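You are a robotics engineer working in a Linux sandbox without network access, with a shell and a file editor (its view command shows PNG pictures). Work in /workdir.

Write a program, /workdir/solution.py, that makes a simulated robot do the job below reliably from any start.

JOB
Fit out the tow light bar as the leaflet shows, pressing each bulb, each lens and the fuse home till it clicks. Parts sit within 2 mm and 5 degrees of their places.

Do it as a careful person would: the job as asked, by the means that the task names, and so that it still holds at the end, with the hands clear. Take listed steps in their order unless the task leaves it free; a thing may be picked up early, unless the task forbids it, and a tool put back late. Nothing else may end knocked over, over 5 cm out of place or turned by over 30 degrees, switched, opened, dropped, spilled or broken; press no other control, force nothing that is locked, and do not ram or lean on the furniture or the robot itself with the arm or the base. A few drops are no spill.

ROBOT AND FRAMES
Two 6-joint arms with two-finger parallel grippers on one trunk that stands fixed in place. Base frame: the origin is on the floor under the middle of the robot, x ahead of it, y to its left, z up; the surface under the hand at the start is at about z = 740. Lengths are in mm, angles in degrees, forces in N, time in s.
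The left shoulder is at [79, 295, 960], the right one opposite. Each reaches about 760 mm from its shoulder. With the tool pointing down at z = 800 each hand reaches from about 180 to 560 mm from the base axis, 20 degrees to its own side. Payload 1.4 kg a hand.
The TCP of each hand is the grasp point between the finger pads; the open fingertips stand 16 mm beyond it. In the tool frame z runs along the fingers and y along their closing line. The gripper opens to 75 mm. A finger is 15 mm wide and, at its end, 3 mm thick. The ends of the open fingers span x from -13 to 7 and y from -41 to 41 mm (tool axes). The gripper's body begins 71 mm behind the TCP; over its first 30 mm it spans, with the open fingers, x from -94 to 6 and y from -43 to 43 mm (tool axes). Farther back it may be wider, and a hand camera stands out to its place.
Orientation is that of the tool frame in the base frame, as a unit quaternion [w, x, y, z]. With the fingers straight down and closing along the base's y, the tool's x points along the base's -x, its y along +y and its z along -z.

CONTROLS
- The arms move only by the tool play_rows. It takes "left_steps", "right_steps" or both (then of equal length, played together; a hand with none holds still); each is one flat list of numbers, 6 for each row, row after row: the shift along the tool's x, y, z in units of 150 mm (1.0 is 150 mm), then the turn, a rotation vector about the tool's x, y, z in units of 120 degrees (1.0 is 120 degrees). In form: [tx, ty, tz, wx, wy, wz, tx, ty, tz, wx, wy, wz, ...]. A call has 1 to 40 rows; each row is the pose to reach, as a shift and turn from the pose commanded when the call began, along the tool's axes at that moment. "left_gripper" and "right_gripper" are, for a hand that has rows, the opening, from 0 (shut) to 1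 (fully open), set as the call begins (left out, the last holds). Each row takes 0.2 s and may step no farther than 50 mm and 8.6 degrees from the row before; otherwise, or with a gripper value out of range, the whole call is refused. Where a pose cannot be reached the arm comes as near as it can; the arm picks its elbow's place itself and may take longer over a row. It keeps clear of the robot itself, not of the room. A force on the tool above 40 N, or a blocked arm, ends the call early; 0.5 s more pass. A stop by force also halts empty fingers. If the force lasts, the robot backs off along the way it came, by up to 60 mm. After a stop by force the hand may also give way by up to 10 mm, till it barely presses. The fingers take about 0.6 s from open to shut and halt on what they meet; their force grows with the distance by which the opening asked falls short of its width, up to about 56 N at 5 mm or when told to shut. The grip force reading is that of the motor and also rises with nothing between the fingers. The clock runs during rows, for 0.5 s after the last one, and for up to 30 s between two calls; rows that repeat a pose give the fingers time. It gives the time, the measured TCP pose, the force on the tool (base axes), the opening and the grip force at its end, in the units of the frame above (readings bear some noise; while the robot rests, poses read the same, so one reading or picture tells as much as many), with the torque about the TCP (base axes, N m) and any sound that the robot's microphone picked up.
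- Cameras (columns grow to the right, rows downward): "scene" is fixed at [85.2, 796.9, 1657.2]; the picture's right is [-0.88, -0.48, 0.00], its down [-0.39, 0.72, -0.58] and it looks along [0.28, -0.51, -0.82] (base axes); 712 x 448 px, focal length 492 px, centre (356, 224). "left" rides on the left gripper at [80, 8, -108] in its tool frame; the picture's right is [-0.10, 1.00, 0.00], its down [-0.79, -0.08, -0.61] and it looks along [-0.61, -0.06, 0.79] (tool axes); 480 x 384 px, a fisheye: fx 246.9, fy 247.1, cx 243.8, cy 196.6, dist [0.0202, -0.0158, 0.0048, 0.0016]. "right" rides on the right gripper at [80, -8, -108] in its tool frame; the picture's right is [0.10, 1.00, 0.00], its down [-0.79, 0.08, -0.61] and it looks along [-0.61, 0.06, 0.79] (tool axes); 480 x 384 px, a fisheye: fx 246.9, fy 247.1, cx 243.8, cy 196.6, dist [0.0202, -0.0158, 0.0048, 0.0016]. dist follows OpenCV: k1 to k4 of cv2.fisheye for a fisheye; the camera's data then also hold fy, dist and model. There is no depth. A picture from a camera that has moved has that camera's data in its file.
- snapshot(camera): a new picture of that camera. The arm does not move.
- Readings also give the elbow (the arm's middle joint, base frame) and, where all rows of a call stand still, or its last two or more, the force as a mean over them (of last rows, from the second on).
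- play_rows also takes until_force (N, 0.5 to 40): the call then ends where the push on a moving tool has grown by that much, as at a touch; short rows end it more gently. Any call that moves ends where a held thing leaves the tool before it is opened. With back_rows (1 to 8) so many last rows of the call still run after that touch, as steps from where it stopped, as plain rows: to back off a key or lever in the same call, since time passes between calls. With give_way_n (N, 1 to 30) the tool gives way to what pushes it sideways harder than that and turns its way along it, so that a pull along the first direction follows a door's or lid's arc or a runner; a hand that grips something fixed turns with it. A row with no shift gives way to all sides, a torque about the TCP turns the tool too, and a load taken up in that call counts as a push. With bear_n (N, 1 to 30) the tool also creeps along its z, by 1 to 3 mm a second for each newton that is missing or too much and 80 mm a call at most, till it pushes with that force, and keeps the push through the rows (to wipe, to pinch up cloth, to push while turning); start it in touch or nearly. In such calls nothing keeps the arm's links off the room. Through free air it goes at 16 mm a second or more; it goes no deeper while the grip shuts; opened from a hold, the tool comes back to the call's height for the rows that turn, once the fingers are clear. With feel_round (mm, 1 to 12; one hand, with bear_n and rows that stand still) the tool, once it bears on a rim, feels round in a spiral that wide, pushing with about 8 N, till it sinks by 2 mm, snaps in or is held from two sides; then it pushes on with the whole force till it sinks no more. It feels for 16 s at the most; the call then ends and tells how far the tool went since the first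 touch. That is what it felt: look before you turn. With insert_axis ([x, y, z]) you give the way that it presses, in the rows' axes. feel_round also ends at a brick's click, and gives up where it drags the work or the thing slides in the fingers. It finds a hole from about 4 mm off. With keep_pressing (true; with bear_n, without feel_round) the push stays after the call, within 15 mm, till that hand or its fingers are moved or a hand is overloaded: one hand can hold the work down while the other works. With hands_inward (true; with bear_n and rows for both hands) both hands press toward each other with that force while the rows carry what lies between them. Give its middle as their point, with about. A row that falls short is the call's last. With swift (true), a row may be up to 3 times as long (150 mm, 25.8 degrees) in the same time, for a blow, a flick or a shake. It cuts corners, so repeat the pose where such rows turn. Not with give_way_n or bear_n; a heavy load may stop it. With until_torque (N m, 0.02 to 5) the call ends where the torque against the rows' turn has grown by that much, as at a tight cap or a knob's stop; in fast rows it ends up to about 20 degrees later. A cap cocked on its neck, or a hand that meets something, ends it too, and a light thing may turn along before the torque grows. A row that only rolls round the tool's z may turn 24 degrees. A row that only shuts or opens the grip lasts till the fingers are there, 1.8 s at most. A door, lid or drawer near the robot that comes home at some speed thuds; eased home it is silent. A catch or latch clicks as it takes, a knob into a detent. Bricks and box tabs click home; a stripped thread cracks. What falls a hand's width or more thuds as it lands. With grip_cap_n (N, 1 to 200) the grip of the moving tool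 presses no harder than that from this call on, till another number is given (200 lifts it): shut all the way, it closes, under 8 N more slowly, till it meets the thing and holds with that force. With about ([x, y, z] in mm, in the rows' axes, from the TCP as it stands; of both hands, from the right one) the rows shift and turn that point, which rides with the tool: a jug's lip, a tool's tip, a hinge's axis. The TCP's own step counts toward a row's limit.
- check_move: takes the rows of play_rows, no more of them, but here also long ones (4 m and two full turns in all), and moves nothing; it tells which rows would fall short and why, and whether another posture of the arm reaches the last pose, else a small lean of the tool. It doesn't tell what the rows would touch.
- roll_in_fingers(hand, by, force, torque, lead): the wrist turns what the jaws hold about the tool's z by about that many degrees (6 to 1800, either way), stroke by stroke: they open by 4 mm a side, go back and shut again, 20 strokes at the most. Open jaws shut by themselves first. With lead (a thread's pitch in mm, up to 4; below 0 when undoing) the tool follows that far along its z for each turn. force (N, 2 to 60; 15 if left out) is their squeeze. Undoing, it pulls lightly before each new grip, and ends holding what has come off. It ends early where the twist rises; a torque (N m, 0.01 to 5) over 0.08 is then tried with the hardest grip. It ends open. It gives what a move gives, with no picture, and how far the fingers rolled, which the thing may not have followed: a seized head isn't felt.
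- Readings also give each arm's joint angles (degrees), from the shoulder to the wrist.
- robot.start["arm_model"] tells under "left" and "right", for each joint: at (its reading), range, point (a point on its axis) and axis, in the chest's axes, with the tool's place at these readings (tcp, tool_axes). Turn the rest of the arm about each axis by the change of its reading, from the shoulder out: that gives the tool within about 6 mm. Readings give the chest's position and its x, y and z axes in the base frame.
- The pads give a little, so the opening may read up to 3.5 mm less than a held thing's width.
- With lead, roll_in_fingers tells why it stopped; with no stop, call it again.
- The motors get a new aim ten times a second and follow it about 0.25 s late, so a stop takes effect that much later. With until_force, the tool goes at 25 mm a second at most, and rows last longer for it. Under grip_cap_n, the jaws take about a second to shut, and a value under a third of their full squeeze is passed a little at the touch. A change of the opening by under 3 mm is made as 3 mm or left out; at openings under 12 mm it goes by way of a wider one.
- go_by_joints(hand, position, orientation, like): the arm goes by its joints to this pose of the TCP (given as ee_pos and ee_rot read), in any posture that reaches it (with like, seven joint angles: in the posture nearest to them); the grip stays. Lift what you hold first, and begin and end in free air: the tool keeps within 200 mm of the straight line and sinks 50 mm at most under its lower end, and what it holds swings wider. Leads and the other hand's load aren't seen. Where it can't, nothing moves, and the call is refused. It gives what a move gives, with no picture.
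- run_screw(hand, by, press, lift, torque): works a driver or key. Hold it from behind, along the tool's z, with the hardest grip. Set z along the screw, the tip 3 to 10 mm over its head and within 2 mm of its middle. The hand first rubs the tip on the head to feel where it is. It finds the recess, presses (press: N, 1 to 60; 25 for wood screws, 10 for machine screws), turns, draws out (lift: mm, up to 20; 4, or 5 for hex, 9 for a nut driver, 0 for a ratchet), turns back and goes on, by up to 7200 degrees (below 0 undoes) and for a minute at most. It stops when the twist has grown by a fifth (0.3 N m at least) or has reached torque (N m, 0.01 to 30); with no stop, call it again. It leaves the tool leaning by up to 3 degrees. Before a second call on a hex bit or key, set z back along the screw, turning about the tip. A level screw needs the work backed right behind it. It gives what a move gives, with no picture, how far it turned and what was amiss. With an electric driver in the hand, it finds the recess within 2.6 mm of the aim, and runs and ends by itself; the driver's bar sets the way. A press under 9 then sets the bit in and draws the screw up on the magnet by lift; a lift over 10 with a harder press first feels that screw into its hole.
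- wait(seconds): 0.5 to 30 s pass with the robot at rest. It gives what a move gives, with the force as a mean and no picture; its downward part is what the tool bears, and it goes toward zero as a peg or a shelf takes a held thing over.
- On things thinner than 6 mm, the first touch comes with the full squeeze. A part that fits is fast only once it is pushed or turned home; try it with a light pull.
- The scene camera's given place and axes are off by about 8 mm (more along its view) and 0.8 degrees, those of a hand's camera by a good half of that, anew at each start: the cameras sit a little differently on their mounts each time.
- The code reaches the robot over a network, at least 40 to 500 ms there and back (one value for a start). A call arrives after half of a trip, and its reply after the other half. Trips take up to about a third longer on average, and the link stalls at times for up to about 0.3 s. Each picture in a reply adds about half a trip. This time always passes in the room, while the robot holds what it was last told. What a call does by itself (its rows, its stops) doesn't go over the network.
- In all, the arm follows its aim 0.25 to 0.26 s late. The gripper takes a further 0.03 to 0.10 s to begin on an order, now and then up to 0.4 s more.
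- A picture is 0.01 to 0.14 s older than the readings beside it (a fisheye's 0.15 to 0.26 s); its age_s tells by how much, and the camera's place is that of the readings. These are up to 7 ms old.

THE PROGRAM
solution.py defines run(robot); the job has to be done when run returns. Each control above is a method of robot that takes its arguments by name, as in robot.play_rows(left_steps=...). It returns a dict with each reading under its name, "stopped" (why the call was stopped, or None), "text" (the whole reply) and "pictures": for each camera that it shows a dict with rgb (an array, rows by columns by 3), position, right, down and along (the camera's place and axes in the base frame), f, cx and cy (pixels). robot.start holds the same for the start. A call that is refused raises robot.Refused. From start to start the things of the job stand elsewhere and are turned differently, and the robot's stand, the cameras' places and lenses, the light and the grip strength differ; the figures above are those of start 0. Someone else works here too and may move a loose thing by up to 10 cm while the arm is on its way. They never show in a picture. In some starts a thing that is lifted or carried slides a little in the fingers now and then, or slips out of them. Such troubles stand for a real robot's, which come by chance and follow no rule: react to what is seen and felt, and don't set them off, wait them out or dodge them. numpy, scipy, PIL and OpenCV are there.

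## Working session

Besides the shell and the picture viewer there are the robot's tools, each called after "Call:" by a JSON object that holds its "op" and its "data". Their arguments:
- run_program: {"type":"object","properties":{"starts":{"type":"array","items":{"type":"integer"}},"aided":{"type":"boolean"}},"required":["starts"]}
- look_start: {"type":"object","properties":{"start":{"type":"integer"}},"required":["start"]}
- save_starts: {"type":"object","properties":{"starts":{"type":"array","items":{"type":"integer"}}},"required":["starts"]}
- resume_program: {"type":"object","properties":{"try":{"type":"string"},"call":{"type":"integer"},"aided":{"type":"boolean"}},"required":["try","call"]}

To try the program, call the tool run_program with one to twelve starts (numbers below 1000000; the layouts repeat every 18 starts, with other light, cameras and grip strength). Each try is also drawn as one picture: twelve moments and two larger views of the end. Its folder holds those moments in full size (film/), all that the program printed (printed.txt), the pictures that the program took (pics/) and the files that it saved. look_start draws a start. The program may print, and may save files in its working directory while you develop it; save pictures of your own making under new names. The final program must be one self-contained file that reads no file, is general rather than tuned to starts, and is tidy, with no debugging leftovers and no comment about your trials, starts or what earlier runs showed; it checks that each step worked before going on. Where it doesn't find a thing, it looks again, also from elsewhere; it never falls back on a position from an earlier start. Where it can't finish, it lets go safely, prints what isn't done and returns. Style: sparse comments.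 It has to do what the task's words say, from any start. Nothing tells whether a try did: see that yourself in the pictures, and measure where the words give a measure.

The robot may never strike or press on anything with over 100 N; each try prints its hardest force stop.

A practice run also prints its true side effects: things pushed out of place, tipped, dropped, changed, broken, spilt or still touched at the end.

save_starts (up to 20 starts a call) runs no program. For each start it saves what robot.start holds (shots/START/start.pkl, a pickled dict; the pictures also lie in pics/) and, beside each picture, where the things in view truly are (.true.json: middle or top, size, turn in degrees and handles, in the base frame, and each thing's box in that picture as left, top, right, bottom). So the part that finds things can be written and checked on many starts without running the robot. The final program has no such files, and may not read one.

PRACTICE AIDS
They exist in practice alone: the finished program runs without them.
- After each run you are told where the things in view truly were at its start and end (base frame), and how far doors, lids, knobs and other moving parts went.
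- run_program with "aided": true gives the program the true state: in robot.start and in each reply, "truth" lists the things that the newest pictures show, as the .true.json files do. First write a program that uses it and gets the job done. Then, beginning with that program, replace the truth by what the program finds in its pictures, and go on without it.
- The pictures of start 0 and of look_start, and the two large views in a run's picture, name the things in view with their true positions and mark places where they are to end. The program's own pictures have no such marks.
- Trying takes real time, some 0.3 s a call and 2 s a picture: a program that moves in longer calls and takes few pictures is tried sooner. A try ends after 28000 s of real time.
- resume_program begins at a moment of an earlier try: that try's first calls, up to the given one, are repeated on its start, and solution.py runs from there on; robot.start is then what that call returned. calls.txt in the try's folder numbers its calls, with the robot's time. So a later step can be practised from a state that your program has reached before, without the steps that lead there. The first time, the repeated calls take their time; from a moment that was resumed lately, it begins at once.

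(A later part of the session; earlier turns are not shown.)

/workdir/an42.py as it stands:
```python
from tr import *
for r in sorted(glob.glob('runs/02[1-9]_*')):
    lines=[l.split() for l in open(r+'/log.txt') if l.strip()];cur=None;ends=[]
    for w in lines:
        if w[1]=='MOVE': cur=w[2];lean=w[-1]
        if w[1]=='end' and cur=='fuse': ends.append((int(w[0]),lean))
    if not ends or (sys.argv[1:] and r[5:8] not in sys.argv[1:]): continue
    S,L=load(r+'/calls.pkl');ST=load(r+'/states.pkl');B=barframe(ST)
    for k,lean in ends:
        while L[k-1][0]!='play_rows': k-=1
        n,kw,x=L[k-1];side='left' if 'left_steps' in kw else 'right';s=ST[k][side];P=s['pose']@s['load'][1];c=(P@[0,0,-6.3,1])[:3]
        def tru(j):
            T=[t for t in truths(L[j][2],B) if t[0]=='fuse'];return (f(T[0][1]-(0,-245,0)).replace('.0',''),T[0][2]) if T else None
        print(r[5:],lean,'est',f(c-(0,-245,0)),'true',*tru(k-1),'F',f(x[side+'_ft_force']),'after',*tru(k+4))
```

Call:
{"op": "run_program", "data": {"starts": [18,19,20,22,24,26,27,29,31,32,35,17], "aided": true}}

```text
start 18: the program ran to its end; ended at 233 s after 114 calls; force stops 0; side effects: none; picture: runs/025_start18/film.png
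truly, at the start (base frame, mm): reflector cup middle [312.0, 411.0, 748.0], turned 3.0 degrees; reflector cup middle [544.0, 541.0, 748.0], turned 148.0 degrees; reflector cup middle [641.0, -21.0, 748.0], turned -170.0 degrees; reflector cup middle [731.0, 508.0, 748.0], turned 50.0 degrees; reflector cup middle [675.0, -232.0, 748.0], turned 155.0 degrees; push-in bulb middle [497.0, 237.0, 751.0], turned 118.0 degrees; amber beehive lens middle [506.0, -215.0, 768.0], turned -60.0 degrees; push-in bulb middle [491.0, 407.0, 754.0], turned 76.0 degrees; red beehive lens middle [314.0, 627.0, 768.0], turned 15.0 degrees; push-in bulb middle [482.0, 36.0, 751.0], turned 126.0 degrees; white beehive lens middle [608.0, -320.0, 768.0], turned 53.0 degrees; push-in bulb middle [259.0, 33.0, 751.0], turned -168.0 degrees; red beehive lens middle [234.0, -112.0, 768.0], turned 120.0 degrees; push-in bulb middle [494.0, 116.0, 751.0], turned 76.0 degrees; amber beehive lens middle [343.0, 235.0, 768.0], turned -100.0 degrees; green fuse middle [349.0, 10.0, 744.0], turned 22.0 degrees
truly, at the end (base frame, mm): reflector cup middle [312.0, 411.0, 748.0], turned 3.0 degrees; reflector cup middle [544.0, 541.0, 748.0], turned 148.0 degrees; reflector cup middle [641.0, -21.0, 748.0], turned -170.0 degrees; reflector cup middle [731.0, 508.0, 748.0], turned 50.0 degrees; reflector cup middle [675.0, -232.0, 748.0], turned 155.0 degrees; push-in bulb middle [497.0, 237.0, 751.0], turned 118.0 degrees; amber beehive lens middle [506.0, -215.0, 768.0], turned -60.0 degrees; push-in bulb middle [491.0, 407.0, 754.0], turned 76.0 degrees; red beehive lens middle [314.0, 627.0, 768.0], turned 15.0 degrees; push-in bulb middle [482.0, 36.0, 751.0], turned 126.0 degrees; white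 beehive lens middle [608.0, -320.0, 768.0], turned 53.0 degrees; push-in bulb middle [259.0, 33.0, 751.0], turned -168.0 degrees; red beehive lens middle [234.0, -112.0, 768.0], turned 120.0 degrees; push-in bulb middle [494.0, 116.0, 751.0], turned 76.0 degrees; amber beehive lens middle [343.0, 235.0, 768.0], turned -100.0 degrees; green fuse middle [560.0, -60.0, 797.0], turned 90.0 degrees

start 19: the program ran to its end; ended at 270 s after 141 calls; force stops 0; side effects: none; picture: runs/025_start19/film.png
truly, at the start (base frame, mm): reflector cup middle [231.0, 609.0, 748.0], turned -102.0 degrees; reflector cup middle [440.0, 565.0, 748.0], turned 28.0 degrees; reflector cup middle [314.0, 64.0, 748.0], turned -89.0 degrees; reflector cup middle [462.0, 664.0, 748.0], turned 46.0 degrees; reflector cup middle [475.0, 18.0, 748.0], turned -54.0 degrees; push-in bulb middle [523.0, 586.0, 751.0], turned -21.0 degrees; amber beehive lens middle [629.0, -106.0, 768.0], turned -108.0 degrees; push-in bulb middle [567.0, 256.0, 751.0], turned -90.0 degrees; red beehive lens middle [324.0, 478.0, 768.0], turned 1.0 degrees; push-in bulb middle [389.0, 88.0, 751.0], turned -158.0 degrees; white beehive lens middle [508.0, -137.0, 768.0], turned 68.0 degrees; push-in bulb middle [325.0, 204.0, 751.0], turned -174.0 degrees; red beehive lens middle [259.0, 222.0, 768.0], turned -5.0 degrees; push-in bulb middle [322.0, 294.0, 751.0], turned -109.0 degrees; amber beehive lens middle [589.0, 564.0, 768.0], turned 31.0 degrees; green fuse middle [554.0, -18.0, 744.0], turned -27.0 degrees
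truly, at the end (base frame, mm): reflector cup middle [231.0, 609.0, 748.0], turned -102.0 degrees; reflector cup middle [440.0, 565.0, 748.0], turned 28.0 degrees; reflector cup middle [314.0, 64.0, 748.0], turned -89.0 degrees; reflector cup middle [462.0, 664.0, 748.0], turned 46.0 degrees; reflector cup middle [475.0, 18.0, 748.0], turned -54.0 degrees; amber beehive lens middle [629.0, -106.0, 768.0], turned -108.0 degrees; push-in bulb middle [567.0, 256.0, 751.0], turned -90.0 degrees; red beehive lens middle [324.0, 478.0, 768.0], turned 1.0 degrees; push-in bulb middle [389.0, 88.0, 751.0], turned -158.0 degrees; white beehive lens middle [508.0, -137.0, 768.0], turned 68.0 degrees; push-in bulb middle [325.0, 204.0, 751.0], turned -174.0 degrees; red beehive lens middle [259.0, 222.0, 768.0], turned -5.0 degrees; push-in bulb middle [322.0, 294.0, 751.0], turned -109.0 degrees; amber beehive lens middle [589.0, 564.0, 768.0], turned 31.0 degrees; green fuse middle [510.0, 90.0, 797.0], turned 90.0 degrees; card box left lid wing middle [333.0, -814.0, 741.0], turned to 0.0 degrees (shut 90.0, open 0.0)
truly, parts that move: card box left lid wing turns from 90 (shut) to 0 (open) degrees: 0 at the start, 0 to 0 on the way, 0 at the end; card box lid flap turns from 90 (shut) to 0 (open) degrees: 0 at the start, 0 to 0 on the way, 0 at the end

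start 20: the program ran to its end; ended at 516 s after 246 calls; force stops 0; side effects: none; picture: runs/025_start20/film.png
truly, at the start (base frame, mm): reflector cup middle [302.0, 140.0, 748.0], turned 113.0 degrees; reflector cup middle [323.0, 393.0, 748.0], turned 40.0 degrees; reflector cup middle [285.0, -217.0, 748.0], turned -139.0 degrees; reflector cup middle [632.0, 475.0, 748.0], turned -122.0 degrees; reflector cup middle [380.0, -300.0, 748.0], turned 81.0 degrees; push-in bulb middle [400.0, 16.0, 751.0], turned -119.0 degrees; amber beehive lens middle [482.0, -462.0, 768.0], turned -180.0 degrees; push-in bulb middle [343.0, 6.0, 751.0], turned 122.0 degrees; red beehive lens middle [606.0, 338.0, 768.0], turned -179.0 degrees; push-in bulb middle [299.0, -128.0, 751.0], turned -115.0 degrees; white beehive lens middle [385.0, -211.0, 768.0], turned -81.0 degrees; push-in bulb middle [289.0, -365.0, 751.0], turned -135.0 degrees; red beehive lens middle [636.0, -304.0, 768.0], turned -59.0 degrees; push-in bulb middle [567.0, -5.0, 751.0], turned -26.0 degrees; amber beehive lens middle [274.0, 217.0, 768.0], turned -7.0 degrees; green fuse middle [594.0, -128.0, 744.0], turned 129.0 degrees
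truly, at the end (base frame, mm): reflector cup middle [302.0, 140.0, 748.0], turned 113.0 degrees; reflector cup middle [323.0, 393.0, 748.0], turned 40.0 degrees; reflector cup middle [285.0, -217.0, 748.0], turned -139.0 degrees; reflector cup middle [632.0, 475.0, 748.0], turned -122.0 degrees; reflector cup middle [380.0, -300.0, 748.0], turned 81.0 degrees; push-in bulb middle [400.0, 16.0, 751.0], turned -119.0 degrees; amber beehive lens middle [482.0, -462.0, 768.0], turned -180.0 degrees; push-in bulb middle [337.0, 4.0, 751.0], turned 148.0 degrees; red beehive lens middle [606.0, 338.0, 768.0], turned -179.0 degrees; push-in bulb middle [299.0, -128.0, 751.0], turned -115.0 degrees; white beehive lens middle [385.0, -211.0, 768.0], turned -81.0 degrees; push-in bulb middle [289.0, -365.0, 751.0], turned -135.0 degrees; red beehive lens middle [636.0, -304.0, 768.0], turned -59.0 degrees; push-in bulb middle [567.0, -5.0, 751.0], turned -26.0 degrees; amber beehive lens middle [274.0, 217.0, 768.0], turned -7.0 degrees; green fuse middle [510.0, -210.0, 797.0], turned 90.0 degrees

start 22: the program ran to its end; ended at 466 s after 265 calls; force stops 0; side effects: none; picture: runs/025_start22/film.png
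truly, at the start (base frame, mm): reflector cup middle [590.0, 261.0, 748.0], turned 26.0 degrees; reflector cup middle [226.0, 335.0, 748.0], turned -3.0 degrees; reflector cup middle [559.0, -602.0, 748.0], turned -105.0 degrees; reflector cup middle [505.0, 261.0, 748.0], turned 133.0 degrees; reflector cup middle [618.0, -343.0, 748.0], turned 136.0 degrees; push-in bulb middle [357.0, 296.0, 751.0], turned -51.0 degrees; amber beehive lens middle [482.0, -383.0, 768.0], turned -11.0 degrees; push-in bulb middle [427.0, 123.0, 751.0], turned -97.0 degrees; red beehive lens middle [284.0, -149.0, 768.0], turned -130.0 degrees; push-in bulb middle [344.0, 136.0, 751.0], turned 93.0 degrees; white beehive lens middle [282.0, -264.0, 768.0], turned 21.0 degrees; push-in bulb middle [434.0, -131.0, 751.0], turned 93.0 degrees; red beehive lens middle [411.0, -304.0, 768.0], turned -80.0 degrees; push-in bulb middle [444.0, -69.0, 751.0], turned -95.0 degrees; amber beehive lens middle [341.0, 224.0, 768.0], turned 148.0 degrees; green fuse middle [296.0, -363.0, 744.0], turned -29.0 degrees
truly, at the end (base frame, mm): reflector cup middle [590.0, 261.0, 748.0], turned 26.0 degrees; reflector cup middle [226.0, 335.0, 748.0], turned -3.0 degrees; reflector cup middle [559.0, -602.0, 748.0], turned -105.0 degrees; reflector cup middle [505.0, 261.0, 748.0], turned 133.0 degrees; reflector cup middle [618.0, -343.0, 748.0], turned 136.0 degrees; push-in bulb middle [357.0, 296.0, 751.0], turned -51.0 degrees; amber beehive lens middle [482.0, -383.0, 768.0], turned -11.0 degrees; red beehive lens middle [284.0, -149.0, 768.0], turned -130.0 degrees; push-in bulb middle [344.0, 136.0, 751.0], turned 93.0 degrees; white beehive lens middle [282.0, -264.0, 768.0], turned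 21.0 degrees; red beehive lens middle [411.0, -304.0, 768.0], turned -80.0 degrees; amber beehive lens middle [341.0, 224.0, 768.0], turned 148.0 degrees; green fuse middle [510.0, -310.0, 797.0], turned 90.0 degrees

start 24: the program ran to its end; ended at 258 s after 134 calls; force stops 0; side effects: none; picture: runs/025_start24/film.png
truly, at the start (base frame, mm): reflector cup middle [314.0, 269.0, 748.0], turned -140.0 degrees; reflector cup middle [602.0, 434.0, 748.0], turned 167.0 degrees; reflector cup middle [563.0, -367.0, 748.0], turned -9.0 degrees; reflector cup middle [464.0, 410.0, 748.0], turned 28.0 degrees; reflector cup middle [626.0, -280.0, 748.0], turned -21.0 degrees; push-in bulb middle [307.0, 50.0, 751.0], turned 121.0 degrees; amber beehive lens middle [342.0, -186.0, 768.0], turned 171.0 degrees; push-in bulb middle [353.0, 84.0, 751.0], turned 178.0 degrees; red beehive lens middle [523.0, 259.0, 768.0], turned 21.0 degrees; push-in bulb middle [313.0, -31.0, 751.0], turned 47.0 degrees; white beehive lens middle [299.0, -272.0, 768.0], turned 162.0 degrees; push-in bulb middle [302.0, 203.0, 751.0], turned 117.0 degrees; red beehive lens middle [657.0, -456.0, 768.0], turned -63.0 degrees; push-in bulb middle [629.0, -1.0, 751.0], turned 33.0 degrees; amber beehive lens middle [614.0, 246.0, 768.0], turned -67.0 degrees; green fuse middle [367.0, -90.0, 744.0], turned 140.0 degrees
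truly, at the end (base frame, mm): reflector cup middle [314.0, 269.0, 748.0], turned -140.0 degrees; reflector cup middle [602.0, 434.0, 748.0], turned 167.0 degrees; reflector cup middle [563.0, -367.0, 748.0], turned -9.0 degrees; reflector cup middle [464.0, 410.0, 748.0], turned 28.0 degrees; reflector cup middle [626.0, -280.0, 748.0], turned -21.0 degrees; push-in bulb middle [307.0, 50.0, 751.0], turned 121.0 degrees; amber beehive lens middle [342.0, -186.0, 768.0], turned 171.0 degrees; push-in bulb middle [353.0, 84.0, 751.0], turned 178.0 degrees; red beehive lens middle [523.0, 259.0, 768.0], turned 21.0 degrees; push-in bulb middle [313.0, -31.0, 751.0], turned 47.0 degrees; white beehive lens middle [299.0, -272.0, 768.0], turned 162.0 degrees; push-in bulb middle [302.0, 203.0, 751.0], turned 117.0 degrees; red beehive lens middle [657.0, -456.0, 768.0], turned -63.0 degrees; push-in bulb middle [629.0, -1.0, 751.0], turned 33.0 degrees; amber beehive lens middle [614.0, 246.0, 768.0], turned -67.0 degrees; green fuse middle [560.0, -260.0, 797.0], turned 91.0 degrees

start 26: the program ran to its end; ended at 327 s after 178 calls; force stops 0; side effects: none; picture: runs/025_start26/film.png
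truly, at the start (base frame, mm): reflector cup middle [612.0, 418.0, 748.0], turned -75.0 degrees; reflector cup middle [389.0, 368.0, 748.0], turned -67.0 degrees; reflector cup middle [624.0, 570.0, 748.0], turned -71.0 degrees; reflector cup middle [532.0, -360.0, 748.0], turned -35.0 degrees; push-in bulb middle [622.0, 106.0, 751.0], turned 66.0 degrees; amber beehive lens middle [423.0, -336.0, 768.0], turned -1.0 degrees; push-in bulb middle [485.0, 33.0, 751.0], turned 115.0 degrees; red beehive lens middle [467.0, 345.0, 768.0], turned -88.0 degrees; push-in bulb middle [363.0, 52.0, 751.0], turned 146.0 degrees; white beehive lens middle [376.0, -190.0, 768.0], turned -66.0 degrees; push-in bulb middle [640.0, 309.0, 751.0], turned 34.0 degrees; red beehive lens middle [340.0, 197.0, 768.0], turned -72.0 degrees; push-in bulb middle [519.0, -225.0, 751.0], turned -142.0 degrees; amber beehive lens middle [371.0, 522.0, 768.0], turned 93.0 degrees; green fuse middle [336.0, -21.0, 744.0], turned -74.0 degrees; bulb block middle [443.0, 113.0, 749.0], turned -90.0 degrees
truly, at the end (base frame, mm): reflector cup middle [612.0, 418.0, 748.0], turned -75.0 degrees; reflector cup middle [687.0, -168.0, 748.0], turned -158.0 degrees; reflector cup middle [624.0, 570.0, 748.0], turned -71.0 degrees; reflector cup middle [532.0, -360.0, 748.0], turned -35.0 degrees; amber beehive lens middle [423.0, -336.0, 768.0], turned -1.0 degrees; push-in bulb middle [363.0, 52.0, 751.0], turned 146.0 degrees; white beehive lens middle [376.0, -190.0, 768.0], turned -66.0 degrees; push-in bulb middle [640.0, 309.0, 751.0], turned 34.0 degrees; red beehive lens middle [340.0, 197.0, 768.0], turned -72.0 degrees; amber beehive lens middle [371.0, 522.0, 768.0], turned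 93.0 degrees

start 27: the program ran to its end; ended at 280 s after 134 calls; force stops 0; side effects: none; picture: runs/025_start27/film.png
truly, at the start (base frame, mm): reflector cup middle [336.0, 501.0, 748.0], turned 96.0 degrees; reflector cup middle [398.0, 377.0, 748.0], turned 148.0 degrees; reflector cup middle [503.0, -269.0, 748.0], turned 52.0 degrees; reflector cup middle [623.0, 543.0, 748.0], turned 37.0 degrees; reflector cup middle [685.0, -355.0, 748.0], turned 7.0 degrees; push-in bulb middle [492.0, 44.0, 751.0], turned -48.0 degrees; amber beehive lens middle [267.0, -218.0, 768.0], turned 85.0 degrees; push-in bulb middle [392.0, 133.0, 751.0], turned 25.0 degrees; red beehive lens middle [612.0, 395.0, 768.0], turned 24.0 degrees; push-in bulb middle [398.0, 269.0, 751.0], turned -176.0 degrees; white beehive lens middle [398.0, -306.0, 768.0], turned 163.0 degrees; push-in bulb middle [349.0, -167.0, 751.0], turned 135.0 degrees; red beehive lens middle [455.0, -181.0, 768.0], turned 8.0 degrees; push-in bulb middle [602.0, -242.0, 751.0], turned 13.0 degrees; amber beehive lens middle [292.0, 199.0, 768.0], turned -144.0 degrees; green fuse middle [331.0, -49.0, 744.0], turned -61.0 degrees
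truly, at the end (base frame, mm): reflector cup middle [336.0, 501.0, 748.0], turned 96.0 degrees; reflector cup middle [398.0, 377.0, 748.0], turned 148.0 degrees; reflector cup middle [503.0, -269.0, 748.0], turned 52.0 degrees; reflector cup middle [623.0, 543.0, 748.0], turned 37.0 degrees; reflector cup middle [685.0, -355.0, 748.0], turned 7.0 degrees; push-in bulb middle [492.0, 44.0, 751.0], turned -48.0 degrees; amber beehive lens middle [267.0, -218.0, 768.0], turned 85.0 degrees; push-in bulb middle [392.0, 133.0, 751.0], turned 25.0 degrees; red beehive lens middle [612.0, 395.0, 768.0], turned 24.0 degrees; push-in bulb middle [398.0, 269.0, 751.0], turned -176.0 degrees; white beehive lens middle [398.0, -306.0, 768.0], turned 163.0 degrees; push-in bulb middle [349.0, -167.0, 751.0], turned 135.0 degrees; red beehive lens middle [455.0, -181.0, 768.0], turned 8.0 degrees; push-in bulb middle [602.0, -242.0, 751.0], turned 13.0 degrees; amber beehive lens middle [292.0, 199.0, 768.0], turned -144.0 degrees; green fuse middle [560.0, -160.0, 797.0], turned 90.0 degrees

start 29: the program ran to its end; ended at 271 s after 142 calls; force stops 0; side effects: none; picture: runs/025_start29/film.png
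truly, at the start (base frame, mm): reflector cup middle [509.0, 115.0, 748.0], turned 9.0 degrees; reflector cup middle [296.0, 0.0, 748.0], turned -87.0 degrees; reflector cup middle [380.0, -562.0, 748.0], turned -29.0 degrees; reflector cup middle [391.0, 161.0, 748.0], turned -113.0 degrees; reflector cup middle [479.0, -624.0, 748.0], turned -82.0 degrees; push-in bulb middle [258.0, -311.0, 751.0], turned -158.0 degrees; amber beehive lens middle [257.0, -478.0, 768.0], turned 123.0 degrees; push-in bulb middle [411.0, -3.0, 751.0], turned -148.0 degrees; red beehive lens middle [276.0, -156.0, 768.0], turned -90.0 degrees; push-in bulb middle [587.0, -175.0, 751.0], turned -26.0 degrees; white beehive lens middle [487.0, -475.0, 768.0], turned 80.0 degrees; push-in bulb middle [416.0, -372.0, 751.0], turned 147.0 degrees; red beehive lens middle [704.0, -466.0, 768.0], turned -62.0 degrees; push-in bulb middle [255.0, -253.0, 751.0], turned 173.0 degrees; amber beehive lens middle [512.0, 200.0, 768.0], turned 119.0 degrees; green fuse middle [354.0, -148.0, 744.0], turned -85.0 degrees
truly, at the end (base frame, mm): reflector cup middle [509.0, 115.0, 748.0], turned 9.0 degrees; reflector cup middle [296.0, 0.0, 748.0], turned -87.0 degrees; reflector cup middle [380.0, -562.0, 748.0], turned -29.0 degrees; reflector cup middle [391.0, 161.0, 748.0], turned -113.0 degrees; reflector cup middle [479.0, -624.0, 748.0], turned -82.0 degrees; push-in bulb middle [258.0, -311.0, 751.0], turned -158.0 degrees; amber beehive lens middle [257.0, -478.0, 768.0], turned 123.0 degrees; push-in bulb middle [411.0, -3.0, 751.0], turned -148.0 degrees; red beehive lens middle [276.0, -156.0, 768.0], turned -90.0 degrees; push-in bulb middle [587.0, -175.0, 751.0], turned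 -26.0 degrees; white beehive lens middle [487.0, -475.0, 768.0], turned 80.0 degrees; push-in bulb middle [416.0, -372.0, 751.0], turned 147.0 degrees; red beehive lens middle [704.0, -466.0, 768.0], turned -62.0 degrees; push-in bulb middle [255.0, -253.0, 751.0], turned 173.0 degrees; amber beehive lens middle [512.0, 200.0, 768.0], turned 119.0 degrees; green fuse middle [510.0, -410.0, 797.0], turned 90.0 degrees

start 31: the program ran to its end; ended at 935 s after 575 calls; force stops 0; side effects: none; picture: runs/025_start31/film.png
truly, at the start (base frame, mm): reflector cup middle [680.0, 345.0, 748.0], turned -139.0 degrees; reflector cup middle [360.0, 404.0, 748.0], turned -78.0 degrees; reflector cup middle [370.0, -255.0, 748.0], turned 179.0 degrees; reflector cup middle [269.0, 227.0, 748.0], turned 13.0 degrees; reflector cup middle [560.0, -473.0, 748.0], turned 160.0 degrees; push-in bulb middle [559.0, 292.0, 751.0], turned -164.0 degrees; amber beehive lens middle [454.0, -501.0, 768.0], turned 174.0 degrees; push-in bulb middle [342.0, -140.0, 751.0], turned -91.0 degrees; red beehive lens middle [590.0, 422.0, 768.0], turned -108.0 degrees; push-in bulb middle [334.0, 77.0, 751.0], turned -82.0 degrees; white beehive lens middle [677.0, -220.0, 768.0], turned -38.0 degrees; push-in bulb middle [360.0, 143.0, 751.0], turned -165.0 degrees; red beehive lens middle [442.0, -271.0, 768.0], turned 154.0 degrees; push-in bulb middle [613.0, 91.0, 751.0], turned -158.0 degrees; amber beehive lens middle [451.0, 296.0, 768.0], turned 93.0 degrees; green fuse middle [553.0, -372.0, 744.0], turned 90.0 degrees
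truly, at the end (base frame, mm): reflector cup middle [680.0, 345.0, 748.0], turned -139.0 degrees; reflector cup middle [360.0, 404.0, 748.0], turned -78.0 degrees; reflector cup middle [370.0, -255.0, 748.0], turned 179.0 degrees; reflector cup middle [269.0, 227.0, 748.0], turned 13.0 degrees; reflector cup middle [560.0, -473.0, 748.0], turned 160.0 degrees; push-in bulb middle [559.0, 292.0, 751.0], turned -164.0 degrees; amber beehive lens middle [454.0, -501.0, 768.0], turned 174.0 degrees; red beehive lens middle [590.0, 422.0, 768.0], turned -108.0 degrees; push-in bulb middle [334.0, 77.0, 751.0], turned -82.0 degrees; white beehive lens middle [677.0, -220.0, 768.0], turned -38.0 degrees; push-in bulb middle [360.0, 143.0, 751.0], turned -165.0 degrees; red beehive lens middle [442.0, -271.0, 768.0], turned 154.0 degrees; push-in bulb middle [613.0, 91.0, 751.0], turned -158.0 degrees; amber beehive lens middle [451.0, 296.0, 768.0], turned 93.0 degrees; green fuse middle [239.0, -290.0, 744.0], turned 61.0 degrees
Stopped: no fuse could be fitted
Not fitted: fuse

start 32: the program ran to its end; ended at 430 s after 192 calls; force stops 0; side effects: none; picture: runs/025_start32/film.png
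truly, at the start (base frame, mm): reflector cup middle [657.0, 323.0, 748.0], turned 119.0 degrees; reflector cup middle [325.0, 380.0, 748.0], turned -70.0 degrees; reflector cup middle [474.0, -269.0, 748.0], turned 21.0 degrees; reflector cup middle [479.0, 230.0, 748.0], turned -150.0 degrees; reflector cup middle [278.0, -273.0, 748.0], turned -92.0 degrees; push-in bulb middle [383.0, -279.0, 751.0], turned -124.0 degrees; amber beehive lens middle [495.0, -411.0, 768.0], turned 41.0 degrees; push-in bulb middle [336.0, 134.0, 751.0], turned -177.0 degrees; red beehive lens middle [572.0, 265.0, 768.0], turned -47.0 degrees; push-in bulb middle [336.0, -57.0, 751.0], turned 89.0 degrees; white beehive lens middle [515.0, -530.0, 768.0], turned 83.0 degrees; push-in bulb middle [492.0, 55.0, 751.0], turned -142.0 degrees; red beehive lens middle [304.0, -152.0, 768.0], turned 42.0 degrees; push-in bulb middle [393.0, -158.0, 751.0], turned -109.0 degrees; amber beehive lens middle [415.0, 337.0, 768.0], turned 60.0 degrees; green fuse middle [635.0, -89.0, 744.0], turned 156.0 degrees
truly, at the end (base frame, mm): reflector cup middle [657.0, 323.0, 748.0], turned 119.0 degrees; reflector cup middle [325.0, 380.0, 748.0], turned -70.0 degrees; reflector cup middle [474.0, -269.0, 748.0], turned 21.0 degrees; reflector cup middle [479.0, 230.0, 748.0], turned -150.0 degrees; reflector cup middle [278.0, -273.0, 748.0], turned -92.0 degrees; push-in bulb middle [383.0, -279.0, 751.0], turned -124.0 degrees; amber beehive lens middle [495.0, -411.0, 768.0], turned 41.0 degrees; red beehive lens middle [572.0, 265.0, 768.0], turned -47.0 degrees; white beehive lens middle [515.0, -530.0, 768.0], turned 83.0 degrees; red beehive lens middle [304.0, -152.0, 768.0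], turned 42.0 degrees; amber beehive lens middle [415.0, 337.0, 768.0], turned 60.0 degrees; green fuse middle [560.0, -260.0, 797.0], turned 90.0 degrees

start 35: the program ran to its end; ended at 315 s after 150 calls; force stops 0; side effects: none; picture: runs/025_start35/film.png
truly, at the start (base frame, mm): reflector cup middle [554.0, 72.0, 748.0], turned 66.0 degrees; reflector cup middle [477.0, 162.0, 748.0], turned -169.0 degrees; reflector cup middle [505.0, -525.0, 748.0], turned 93.0 degrees; reflector cup middle [468.0, 98.0, 748.0], turned 98.0 degrees; reflector cup middle [424.0, -553.0, 748.0], turned 110.0 degrees; push-in bulb middle [292.0, -62.0, 751.0], turned 16.0 degrees; amber beehive lens middle [534.0, -636.0, 768.0], turned 4.0 degrees; push-in bulb middle [371.0, -49.0, 751.0], turned -177.0 degrees; red beehive lens middle [494.0, 267.0, 768.0], turned 2.0 degrees; push-in bulb middle [486.0, -261.0, 751.0], turned 179.0 degrees; white beehive lens middle [324.0, -230.0, 768.0], turned -48.0 degrees; push-in bulb middle [622.0, -355.0, 751.0], turned 102.0 degrees; red beehive lens middle [283.0, -447.0, 768.0], turned -16.0 degrees; push-in bulb middle [493.0, -109.0, 751.0], turned 91.0 degrees; amber beehive lens middle [352.0, -117.0, 768.0], turned 88.0 degrees; green fuse middle [623.0, -288.0, 744.0], turned -180.0 degrees
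truly, at the end (base frame, mm): reflector cup middle [554.0, 72.0, 748.0], turned 66.0 degrees; reflector cup middle [477.0, 162.0, 748.0], turned -169.0 degrees; reflector cup middle [505.0, -525.0, 748.0], turned 93.0 degrees; reflector cup middle [468.0, 98.0, 748.0], turned 98.0 degrees; reflector cup middle [424.0, -553.0, 748.0], turned 110.0 degrees; push-in bulb middle [292.0, -62.0, 751.0], turned 16.0 degrees; amber beehive lens middle [534.0, -636.0, 768.0], turned 4.0 degrees; push-in bulb middle [371.0, -49.0, 751.0], turned -177.0 degrees; red beehive lens middle [494.0, 267.0, 768.0], turned 2.0 degrees; push-in bulb middle [486.0, -261.0, 751.0], turned 179.0 degrees; white beehive lens middle [324.0, -230.0, 768.0], turned -48.0 degrees; push-in bulb middle [622.0, -355.0, 751.0], turned 102.0 degrees; red beehive lens middle [283.0, -447.0, 768.0], turned -16.0 degrees; push-in bulb middle [493.0, -109.0, 751.0], turned 91.0 degrees; amber beehive lens middle [352.0, -117.0, 768.0], turned 88.0 degrees; green fuse middle [560.0, -460.0, 797.0], turned 90.0 degrees

start 17: the program ran to its end; ended at 388 s after 194 calls; force stops 0; side effects: none; picture: runs/025_start17/film.png
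truly, at the start (base frame, mm): reflector cup middle [554.0, 72.0, 748.0], turned 66.0 degrees; reflector cup middle [477.0, 162.0, 748.0], turned -169.0 degrees; reflector cup middle [505.0, -525.0, 748.0], turned 93.0 degrees; reflector cup middle [468.0, 98.0, 748.0], turned 98.0 degrees; reflector cup middle [424.0, -553.0, 748.0], turned 110.0 degrees; push-in bulb middle [292.0, -62.0, 751.0], turned 16.0 degrees; amber beehive lens middle [534.0, -636.0, 768.0], turned 4.0 degrees; push-in bulb middle [371.0, -49.0, 751.0], turned -177.0 degrees; red beehive lens middle [494.0, 267.0, 768.0], turned 2.0 degrees; push-in bulb middle [486.0, -261.0, 751.0], turned 179.0 degrees; white beehive lens middle [324.0, -230.0, 768.0], turned -48.0 degrees; push-in bulb middle [622.0, -355.0, 751.0], turned 102.0 degrees; red beehive lens middle [283.0, -447.0, 768.0], turned -16.0 degrees; push-in bulb middle [493.0, -109.0, 751.0], turned 91.0 degrees; amber beehive lens middle [352.0, -117.0, 768.0], turned 88.0 degrees; green fuse middle [623.0, -288.0, 744.0], turned -180.0 degrees
truly, at the end (base frame, mm): reflector cup middle [554.0, 72.0, 748.0], turned 66.0 degrees; reflector cup middle [477.0, 162.0, 748.0], turned -169.0 degrees; reflector cup middle [505.0, -525.0, 748.0], turned 93.0 degrees; reflector cup middle [468.0, 98.0, 748.0], turned 98.0 degrees; reflector cup middle [424.0, -553.0, 748.0], turned 110.0 degrees; push-in bulb middle [292.0, -62.0, 751.0], turned 16.0 degrees; amber beehive lens middle [534.0, -636.0, 768.0], turned 4.0 degrees; push-in bulb middle [371.0, -49.0, 751.0], turned -177.0 degrees; red beehive lens middle [494.0, 267.0, 768.0], turned 2.0 degrees; push-in bulb middle [486.0, -261.0, 751.0], turned 179.0 degrees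; white beehive lens middle [324.0, -230.0, 768.0], turned -48.0 degrees; push-in bulb middle [622.0, -355.0, 751.0], turned 102.0 degrees; red beehive lens middle [283.0, -447.0, 768.0], turned -16.0 degrees; push-in bulb middle [493.0, -109.0, 751.0], turned 91.0 degrees; amber beehive lens middle [352.0, -117.0, 768.0], turned 88.0 degrees; green fuse middle [560.0, -460.0, 798.0], turned 90.0 degrees
```

```bash
cd /workdir; python an42.py 025; for s in 31 26; do echo == $s; grep -v "^[0-9]* *\(step\|bar\|sight\)" runs/025_start$s/log.txt | cut -c1-170 | head -70; done
```

```text
025_start17 71.00 est [-2.8 0.9 61.1] true [1 0 64] 2 F [-3.1 0.8 2.6] after [1 0 64] 2
025_start18 59.00 est [2.4 0.6 61.2] true [0 0 63] 1 F [-2.2 -1.5 3.8] after [0 0 63] 1
025_start19 67.00 est [1.2 0.1 65.3] true [-1 0 66] 2 F [-4.3 -1.8 4.8] after [-1 0 66] 2
025_start20 55.00 est [0.7 0.3 64.3] true [-1 0 66] 2 F [-3.7 -0.7 4.4] after [-1 0 66] 2
025_start22 71.00 est [-4.1 -0.4 63.6] true [0 0 66] 1 F [-7.3 0.7 5.4] after [0 0 66] 1
025_start24 71.00 est [2.8 -0.3 63.3] true [0 0 67] 0 F [-4.9 -0.2 4.6] after [0 0 67] 0
025_start26 55.00 est [3.2 0.1 60.8] true [0 0 62] 1 F [-3.0 -0.8 3.0] after [0 0 62] 1
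025_start27 71.00 est [-0.4 0.2 61.3] true [1 0 63] 3 F [-4.5 -0.1 3.5] after [1 0 63] 3
025_start29 63.00 est [-1.1 -0.6 62.8] true [0 0 66] 1 F [-5.3 0.8 5.0] after [0 0 66] 1
025_start32 59.00 est [3.3 -0.2 64.8] true [0 0 66] 1 F [-5.5 0.0 5.6] after [0 0 66] 0
025_start35 71.00 est [2.6 0.4 62.0] true [0 0 65] 1 F [-6.5 0.1 4.7] after [0 0 65] 1
== 31
74 MOVE fuse [-1.9 -359.2 4.8] right 12.15 [-235.0 -360.0 4.4] 12.00
77 hover 1.49 0.00
84 take [-0.3 0.8 -0.2] 4.00 44.91
87 at [-0.2 0.4 0.2]
88 width 28.30
103 MOVE fuse [-235.0 -360.0 4.4] right 3.85 fuse 55.00
105 hover 0.42 0.00
112 take [0.2 0.2 0.6] 1.79 47.55
119 at [0.5 -0.6 5.1]
119 TROUBLE the fingers do not get round the part
134 MOVE fuse [-234.1 -356.8 4.5] right 7.93 fuse 55.00
136 hover 0.36 0.00
142 take [-2.8 -2.8 0.0] 2.23 39.84
150 at [0.7 0.1 5.2]
150 TROUBLE the fingers do not get round the part
167 MOVE fuse [-234.3 -359.7 4.7] right 8.13 fuse 55.00
169 hover 0.82 0.00
175 take [2.1 -1.5 0.2] 2.55 43.43
182 at [-0.1 -0.7 6.4]
182 TROUBLE the fingers do not get round the part
197 MOVE fuse [-233.5 -359.6 5.0] right 9.99 fuse 55.00
199 hover 0.88 0.00
205 take [-1.4 1.3 0.1] 1.80 34.16
213 at [-0.4 -0.2 5.1]
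213 TROUBLE the fingers do not get round the part
230 MOVE fuse [-236.2 -359.4 5.2] right 21.27 [-315.0 -280.0 4.4] 28.00
232 hover 1.54 0.00
238 take [-2.2 -0.5 0.3] 2.37 33.39
245 at [-0.3 -0.4 3.9]
246 width 28.30
261 MOVE fuse [-314.6 -280.8 4.8] right 3.17 fuse 55.00
263 hover 1.39 0.00
270 take [1.4 -0.7 -0.1] 3.93 47.09
277 at [0.8 0.7 5.3]
277 TROUBLE the fingers do not get round the part
292 MOVE fuse [-316.5 -281.5 4.6] right 8.43 fuse 55.00
294 hover 0.71 0.00
300 take [1.2 3.0 0.2] 2.75 45.71
307 at [-0.3 -0.4 5.0]
307 TROUBLE the fingers do not get round the part
322 MOVE fuse [-316.6 -280.9 5.1] right 8.22 fuse 55.00
324 hover 1.28 0.00
330 take [1.3 0.9 -0.4] 3.74 43.39
339 at [-0.3 -0.1 5.4]
339 TROUBLE the fingers do not get round the part
354 MOVE fuse [-315.8 -281.9 4.6] right 20.44 [-195.0 -60.0 4.4] 4.00
356 hover 1.12 0.00
363 take [0.5 3.0 0.3] 4.47 45.97
370 at [0.9 -0.3 1.6]
371 width 28.40
385 TROUBLE none to be had fuse
428 MOVE fuse [-192.2 -63.2 4.5] right 4.76 fuse 55.00
430 hover 2.08 38.10
430 take [-0.6 -0.5 0.3] 2.08 38.10
437 at [0.6 -0.4 2.2]
438 width 28.30
441 held [1.6 0.1 1.1] [0.1 0.0 -0.1]
446 held [0.1 0.0 0.1] [-0.0 0.0 0.0]
446 OFFSET 2.60
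451 touch [0.0 0.0] [0.2 -0.0 53.4] 4.60
461 touch [-1.5 0.0] [-0.7 -0.5 51.4] 7.50
474 touch [2.0 0.0] [4.0 0.2 43.5] 0.70
486 touch [1.5 1.0] [3.9 1.4 42.8] 0.50
497 touch [-2.5 0.0] [-2.2 -0.3 42.8] 0.10
507 touch [1.0 -1.5] [0.8 -1.8 52.6] 7.00
516 touch [0.5 1.5] [-0.5 1.0 42.9] 0.20
526 touch [-2.5 -2.0] [-1.2 -2.4 43.8] 0.10
536 touch [-3.0 1.5] [-4.3 0.3 42.8] 0.70
546 touch [0.0 0.0] [0.8 -0.7 53.1] 5.50
548 TROUBLE fuse does not go in
== 26
75 MOVE fuse [-230.2 -157.5 4.4] right 12.65 [-255.0 -420.0 4.4] 4.00
77 hover 3.79 60.95
77 take [-0.2 0.4 -0.3] 3.79 60.95
85 at [-0.2 -0.2 -1.3]
86 width 28.40
99 MOVE fuse [-253.7 -422.8 4.4] right 3.78 fuse 55.00
102 hover 3.33 54.86
102 take [-1.2 -0.1 0.7] 3.33 54.86
110 at [0.2 0.1 0.5]
111 width 28.40
114 held [-0.5 -0.0 -0.3] [-0.0 -0.0 0.0]
118 held [-0.1 0.1 -0.1] [-0.0 0.0 0.1]
118 OFFSET -2.80
127 touch [0.0 0.0] [0.7 0.4 44.0] -1.20
138 touch [-2.0 0.0] [-0.9 -0.2 45.1] 1.20
147 touch [0.5 -1.5] [1.7 -1.2 45.4] 0.20
158 end [3.2 -0.2 43.8] 3.00
162 pressing 2.31 right [23.1 36.3 -47.7 -56.2 -10.9 19.0]
169 at [0.6 0.5 -0.5]
170 contact right 24.00 [0.2 0.4 -0.4] 28.10
171  press 8.00 [-0.9 0.5 -4.1] [1.2 0.2 7.3] False
172  press 12.00 [-1.6 0.4 -9.0] [1.2 0.5 10.9] True
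```

```bash
cd /workdir; python tr.py 025_start31 82 100 110 121 368 372 434 452; grep -n "^\(7[0-9]\|8[0-9]\|10[0-9]\|11[0-9]\|43[0-9]\) bar" runs/025_start31/log.txt; grep "sight" runs/025_start31/log.txt; sed -n 1,90p src/e_model.py
```

```text
82 snapshot bar 25 0.58 [-0.6 -0.0 -0.6]
83 r [-6.9 -115.1 86.1]  true fus [-7 -112 3] 90 F [0.1 -0.9 0.3] w 75.0   
84 snapshot bar 53 0.58 [0.8 -1.3 0.9] | take [-0.3 0.8 -0.2] 4.00 44.91
85 r [-5.5 -112.7 75.0]  true fus [-7 -112 3] 90 F [0.7 -0.2 0.6] w 39.0   
86 r [-5.7 -113.3 45.9]  true fus [-7 -112 3] 90 F [-1.4 0.2 0.1] w 39.0   
87 r [-6.6 -112.9 15.8]  true fus [-7 -112 3] 90 F [-0.8 0.6 2.9] w 39.0   at [-0.2 0.4 0.2]
88 r [-8.5 -113.9 4.6]  true  [-7 -113 4] 90 F [-0.6 -0.1 0.5] w 28.3   width 28.30
89 r [-12.1 -113.0 20.8]  true  [-11 -112 19] 91 F [0.7 0.1 -0.2] w 28.3   
90 r [-7.3 -114.6 35.9]  true  [-7 -113 34] 90 F [0.8 0.7 0.1] w 28.3   
91 r [-7.2 -114.8 75.2]  true  [-8 -112 72] 90 F [-0.3 -0.2 -1.1] w 28.3   
92 r [-242.3 -359.3 71.0]  true  [-241 -358 65] 90 F [1.2 -0.3 0.4] w 28.3   
93 snapshot bar 63 0.40 [0.8 0.2 1.1]
94 r [-238.4 -360.4 19.1]  true  [-236 -359 14] 90 F [1.1 -0.2 0.0] w 28.3   
95 r [-241.5 -361.0 8.9]  true  [-239 -359 4] 90 F [-1.2 0.7 8.3] w 28.3   
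96 r [-241.2 -360.5 8.2]  true  [-239 -359 4] 90 F [-2.4 0.5 10.8] w 28.3   
97 r [-241.1 -360.5 7.8]  true  [-239 -359 4] 90 F [-1.9 1.1 15.0] w 28.3   
98 r [-241.1 -360.7 9.4]  true  [-239 -359 4] 90 F [0.1 0.7 1.0] w 28.3   
99 r [-241.0 -360.3 9.2]  true  [-239 -359 3] 90 F [-1.3 0.0 0.8] w 40.3   
100 r [-241.0 -358.5 41.5]  true fus [-239 -359 3] 90 F [-0.1 0.5 0.7] w 40.3   

110 snapshot bar 0 0.00 [0.0 0.0 0.0]
111 r [-230.1 -359.7 84.7]  true fus [-239 -359 3] 90 F [0.2 0.4 0.8] w 75.0   
112 snapshot bar 45 0.68 [0.3 -0.4 -0.5] | take [0.2 0.2 0.6] 1.79 47.55
113 r [-230.5 -358.5 74.6]  true fus [-239 -359 3] 90 F [1.5 -0.5 0.1] w 45.0   
114 r [-229.7 -359.5 44.1]  true fus [-239 -359 3] 90 F [-0.4 1.2 -0.8] w 39.0   
115 r [-229.8 -361.0 20.8]  true fus [-239 -359 3] 90 F [1.3 1.5 3.5] w 39.0   
116 r [-229.7 -360.5 20.4]  true fus [-239 -359 3] 90 F [0.4 0.2 4.5] w 39.0   
117 r [-229.5 -360.9 20.4]  true fus [-239 -359 3] 90 F [2.6 -0.1 5.0] w 39.0   
118 r [-229.6 -360.2 20.3]  true fus [-239 -359 3] 90 F [3.3 -0.2 4.0] w 39.0   
119 r [-229.6 -360.3 20.2]  true fus [-239 -359 3] 90 F [3.2 -0.3 4.5] w 39.0   at [0.5 -0.6 5.1] | TROUBLE the fingers 
120 l [-365.2 576.6 227.4]  true cup [-200 419 7] 0 F [0.0 0.4 -0.8] w 75.0   
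121 r [-229.6 -360.0 22.4]  true fus [-239 -359 3] 90 F [0.8 0.0 -0.1] w 39.0   

368 r [-315.2 -281.9 17.8]  true fus [-314 -286 3] 90 F [0.8 1.9 14.9] w 42.5   
369 r [-315.4 -282.1 17.5]  true fus [-314 -286 3] 90 F [-1.4 0.9 19.8] w 42.5   
370 r [-315.1 -281.8 17.3]  true fus [-314 -286 3] 90 F [1.0 1.5 19.5] w 42.5   at [0.9 -0.3 1.6]
371 r [-319.9 -284.0 4.8]  true  [-316 -286 4] 90 F [-0.9 2.6 18.9] w 28.4   width 28.40
372 r [-320.9 -284.8 25.6]  true  [-318 -287 23] 90 F [0.0 0.7 -1.1] w 28.4   

434 r [-195.9 -60.8 17.4]  true fus [-187 -68 3] 90 F [-1.5 -0.6 1.4] w 39.1   
435 r [-195.5 -60.6 17.2]  true fus [-187 -68 3] 90 F [-2.0 0.0 2.6] w 39.1   
436 r [-195.6 -60.6 17.2]  true fus [-187 -68 3] 90 F [-1.6 0.7 4.2] w 39.1   
437 r [-195.4 -60.7 17.2]  true fus [-187 -68 3] 90 F [-1.2 1.1 3.5] w 39.1   at [0.6 -0.4 2.2]
438 r [-189.6 -69.3 4.8]  true  [-188 -70 4] 90 F [-1.2 0.7 3.3] w 28.3   width 28.30
439 r [-190.0 -69.0 23.7]  true  [-188 -70 21] 90 F [0.0 0.4 -0.6] w 28.3   
440 r [-190.6 -70.5 34.9]  true  [-189 -72 32] 90 F [-0.5 0.0 -0.2] w 28.3   
441 snapshot held [1.6 0.1 1.1] [0.1 0.0 -0.1]
442 r [-188.4 -69.8 72.8]  true  [-188 -69 70] 89 F [0.9 -0.8 -0.7] w 28.3   
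443 r [-38.4 -230.6 117.4] [-5.9 13.2] true  [-38 -229 116] 13 F [1.3 0.7 -0.5] w 28.3   
444 r [-0.2 0.5 129.8] [-0.1 -0.1] true  [1 2 130] 1 F [0.7 -0.8 0.0] w 28.3   
445 r [-0.3 0.6 88.6] [-0.1 -0.1] true  [1 2 89] 1 F [0.0 0.0 0.1] w 28.3   
446 snapshot bar 60 0.30 [-3.5 -1.6 0.2] | held [0.1 0.0 0.1] [-0.0 0.0 0.0] | OFFSET 2.60
447 r [-0.8 0.5 75.2] [0.2 0.4] true  [4 2 76] 1 F [-1.2 -0.7 -0.8] w 28.3   
448 r [0.8 1.0 75.2] [0.3 -0.2] true  [5 2 76] 1 F [0.6 -0.1 -0.6] w 28.3   
449 r [-0.1 -0.5 74.5] [-0.1 0.0] true  [4 1 75] 1 F [-0.5 -0.3 -0.1] w 28.3   
450 r [-0.0 1.3 71.8] [-0.0 0.2] true  [5 2 72] 1 F [0.0 -0.4 0.9] w 28.3   
451 r [0.1 0.1 70.4] [0.0 -0.2] true  [5 2 72] 1 F [-4.6 -0.2 4.6] w 28.3   
452 r [-1.2 -0.2 79.5] [0.1 0.3] true  [3 2 79] 1 F [-0.5 0.2 -1.6] w 28.3   

28:70 bar 0 0.00 [0.0 0.0 0.0]
29:72 bar 0 0.00 [0.0 0.0 0.0]
30:74 bar 0 0.00 [0.0 0.0 0.0]
32:77 bar 43 0.47 [1.3 -0.1 2.0]
34:79 bar 28 0.51 [1.6 -1.0 1.6]
35:82 bar 25 0.58 [-0.6 -0.0 -0.6]
36:84 bar 53 0.58 [0.8 -1.3 0.9]
41:103 bar 41 0.39 [1.1 -0.5 0.4]
43:105 bar 39 0.56 [-0.1 0.1 0.3]
45:107 bar 40 0.62 [1.1 -0.6 0.7]
46:110 bar 0 0.00 [0.0 0.0 0.0]
47:112 bar 45 0.68 [0.3 -0.4 -0.5]
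175:430 bar 121 0.53 [-1.3 0.6 0.7]
4 sight left 115 0.35 115 [23.4 151.7 -0.6]
8 sight right 129 0.50 129 [9.3 -8.2 4.7]
10 sight right 266 0.54 190 [-10.5 7.5 -12.8]
12 sight right 195 0.60 116 [9.7 -14.3 16.1]
15 sight right 189 0.59 147 [-4.2 3.5 2.0]
17 sight right 179 0.51 151 [6.7 6.7 2.0]
20 sight right 171 0.53 160 [-2.6 -0.8 -1.4]
22 sight right 251 0.52 173 [1.0 -1.5 2.8]
24 sight right 230 0.46 158 [3.8 -0.8 3.9]
43 sight left 302 0.61 218 [1.3 -17.1 6.0]
45 sight left 198 0.61 201 [-6.8 1.3 -5.3]
48 sight left 194 0.66 177 [-6.5 -1.8 -3.8]
51 sight left 297 0.61 233 [-2.5 -1.6 -0.5]
54 sight left 123 0.61 113 [6.4 1.3 2.9]
56 sight left 218 0.61 201 [1.0 0.6 -0.7]
59 sight left 138 0.62 131 [0.2 -1.5 0.5]


# ------------------------------------------------------------- calibration

def read_pose(reading, side):
    w, x, y, z = reading[side + "_ee_rot"]
    return frame(Rotation.from_quat([x, y, z, w]).as_matrix(), reading[side + "_ee_pos"])


def gravity_torques(pose, points, axes):
    centres = [(points[..., 1, :] + points[..., 2, :]) / 2, (points[..., 2, :] + points[..., 3, :]) / 2,
               points[..., 4, :], pose[..., :3, 3] - 110 * pose[..., :3, 2] - 40 * pose[..., :3, 0]]
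    torques = 0
    for centre, mass, joints in zip(centres, (1.2, 1.0, 0.4, 0.8), (2, 3, 4, 6)):
        moment = np.cross(centre[..., None, :] - points, -0.00981 * mass * UP)
        torques = torques + dot(axes, moment) * (np.arange(6) < joints)
    return torques


class ArmModel:
    """Where tool and camera truly are for given joint readings, learnt from sightings of the bar."""

    # Twist of the base, joint offsets, sag per N m, twist of the camera's mount about the TCP.
    SIGMA = np.r_[200, 400, 10, 0.015, 0.015, 0.15, 0, [0.04] * 5, 0, 0.002, 0.002, 0.005, 0.005, 0,
                  0.4, 0.4, 0.5, 0.008, 0.008, 0.008]
    PLAY = 0.12 * DEG

    def __init__(self, start, side):
        joints = np.array(start["arm_model"][side]["point"]) + start["chest position"]
        self.base = shift(joints[0, 0], joints[0, 1], joints[1, 2])
        picture = start["pictures"][side]
        axes = Rotation.from_matrix(np.c_[picture["right"], picture["down"], picture["along"]]).as_matrix()
        self.given_mount = inv(read_pose(start, side)) @ frame(axes, picture["position"])
        self.mount_known = False
        self.guess = shift(-550, 0, -TABLE_Z) @ self.base
        self.values = np.zeros(len(self.SIGMA))
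        self.sightings = []

    def placed(self, values=None):
        return self.guess @ twist((self.values if values is None else values)[..., :6])

    def mount(self, values=None):
        return twist((self.values if values is None else values)[..., 18:]) @ self.given_mount

    def errors(self, q, values=None):
        values = self.values if values is None else values
        return values[..., 6:12] + values[..., 12:18] * gravity_torques(*chain(q))

    def tool(self, q, values=None):
        return self.placed(values) @ chain(q + self.errors(q, values))[0]

    def joints(self, pose):
        """The joint readings at which the tool truly has this pose."""
        true = joints_for(inv(self.placed()) @ pose)
        return true - self.errors(true - self.errors(true))

    def jacobian(self, q, point):
        base = self.placed()
        local = jacobian(q + self.errors(q), (inv(base) @ np.r_[point, 1])[:3])
        return np.kron(np.eye(2), base[:3, :3]) @ local

    def robot_base(self):
        """The frame in which the robot reads its poses, as far as the tool's true place tells."""
        q = np.array([sighting[0] for sighting in self.sightings] or [TUCKED])
        return shift(*np.mean(self.tool(q) - self.base @ chain(q)[0], axis=0)[:3, 3])

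    def learn_mount(self, picture, opening):
        view, outline = View(picture, self.given_mount), finger_outline(opening)
        sigma = [4, 4, 4, 0.008, 0.008, 0.008]
        fits = [Fit([view], shift(*guess), lambda _, pose: seen_from(view.eye(pose), outline), sigma,
                    (8, 5, 3, 2, 1.5, 1.5), 5) for guess in corners((-4, 4), (-4, 4), (-4, 4))]
        best = max(fits, key=lambda fit: fit.hits)
        if best.share > 0.45:
            self.given_mount, self.mount_known = inv(best.pose) @ self.given_mount, True

    def learn(self, q, camera, information):
        play = self.jacobian(q, np.zeros(3)) * self.PLAY
        noise = 4 * inv(information + 1e-6 * np.eye(6)) + play @ play.T + np.diag([0.1] * 3 + [1e-6] * 3)
        self.sightings.append((q, inv(camera), np.linalg.cholesky(inv(noise)).T))
        qs, seen, whiten = (np.array(column) for column in zip(*self.sightings))
        probes = np.vstack([0 * self.SIGMA, np.diag(self.SIGMA * 1e-4)])
        for _ in range(4):
            values = (self.values + probes)[:, None]
            gap = untwist(self.tool(qs, values) @ self.mount(values) @ seen)
            misfit = np.einsum("nij,knj->kni", whiten, gap)
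            misfit /= np.sqrt(1 + np.sum(misfit[0] ** 2, axis=1, keepdims=True) / 40)
            slope = (misfit[1:] - misfit[0]).reshape(len(self.SIGMA), -1) * 1e4
            drift = self.values / np.maximum(self.SIGMA, 1e-9)
            step = np.linalg.solve(slope @ slope.T + np.eye(len(slope)), -slope @ misfit[0].ravel() - drift)
            self.values = self.values + step * self.SIGMA
```

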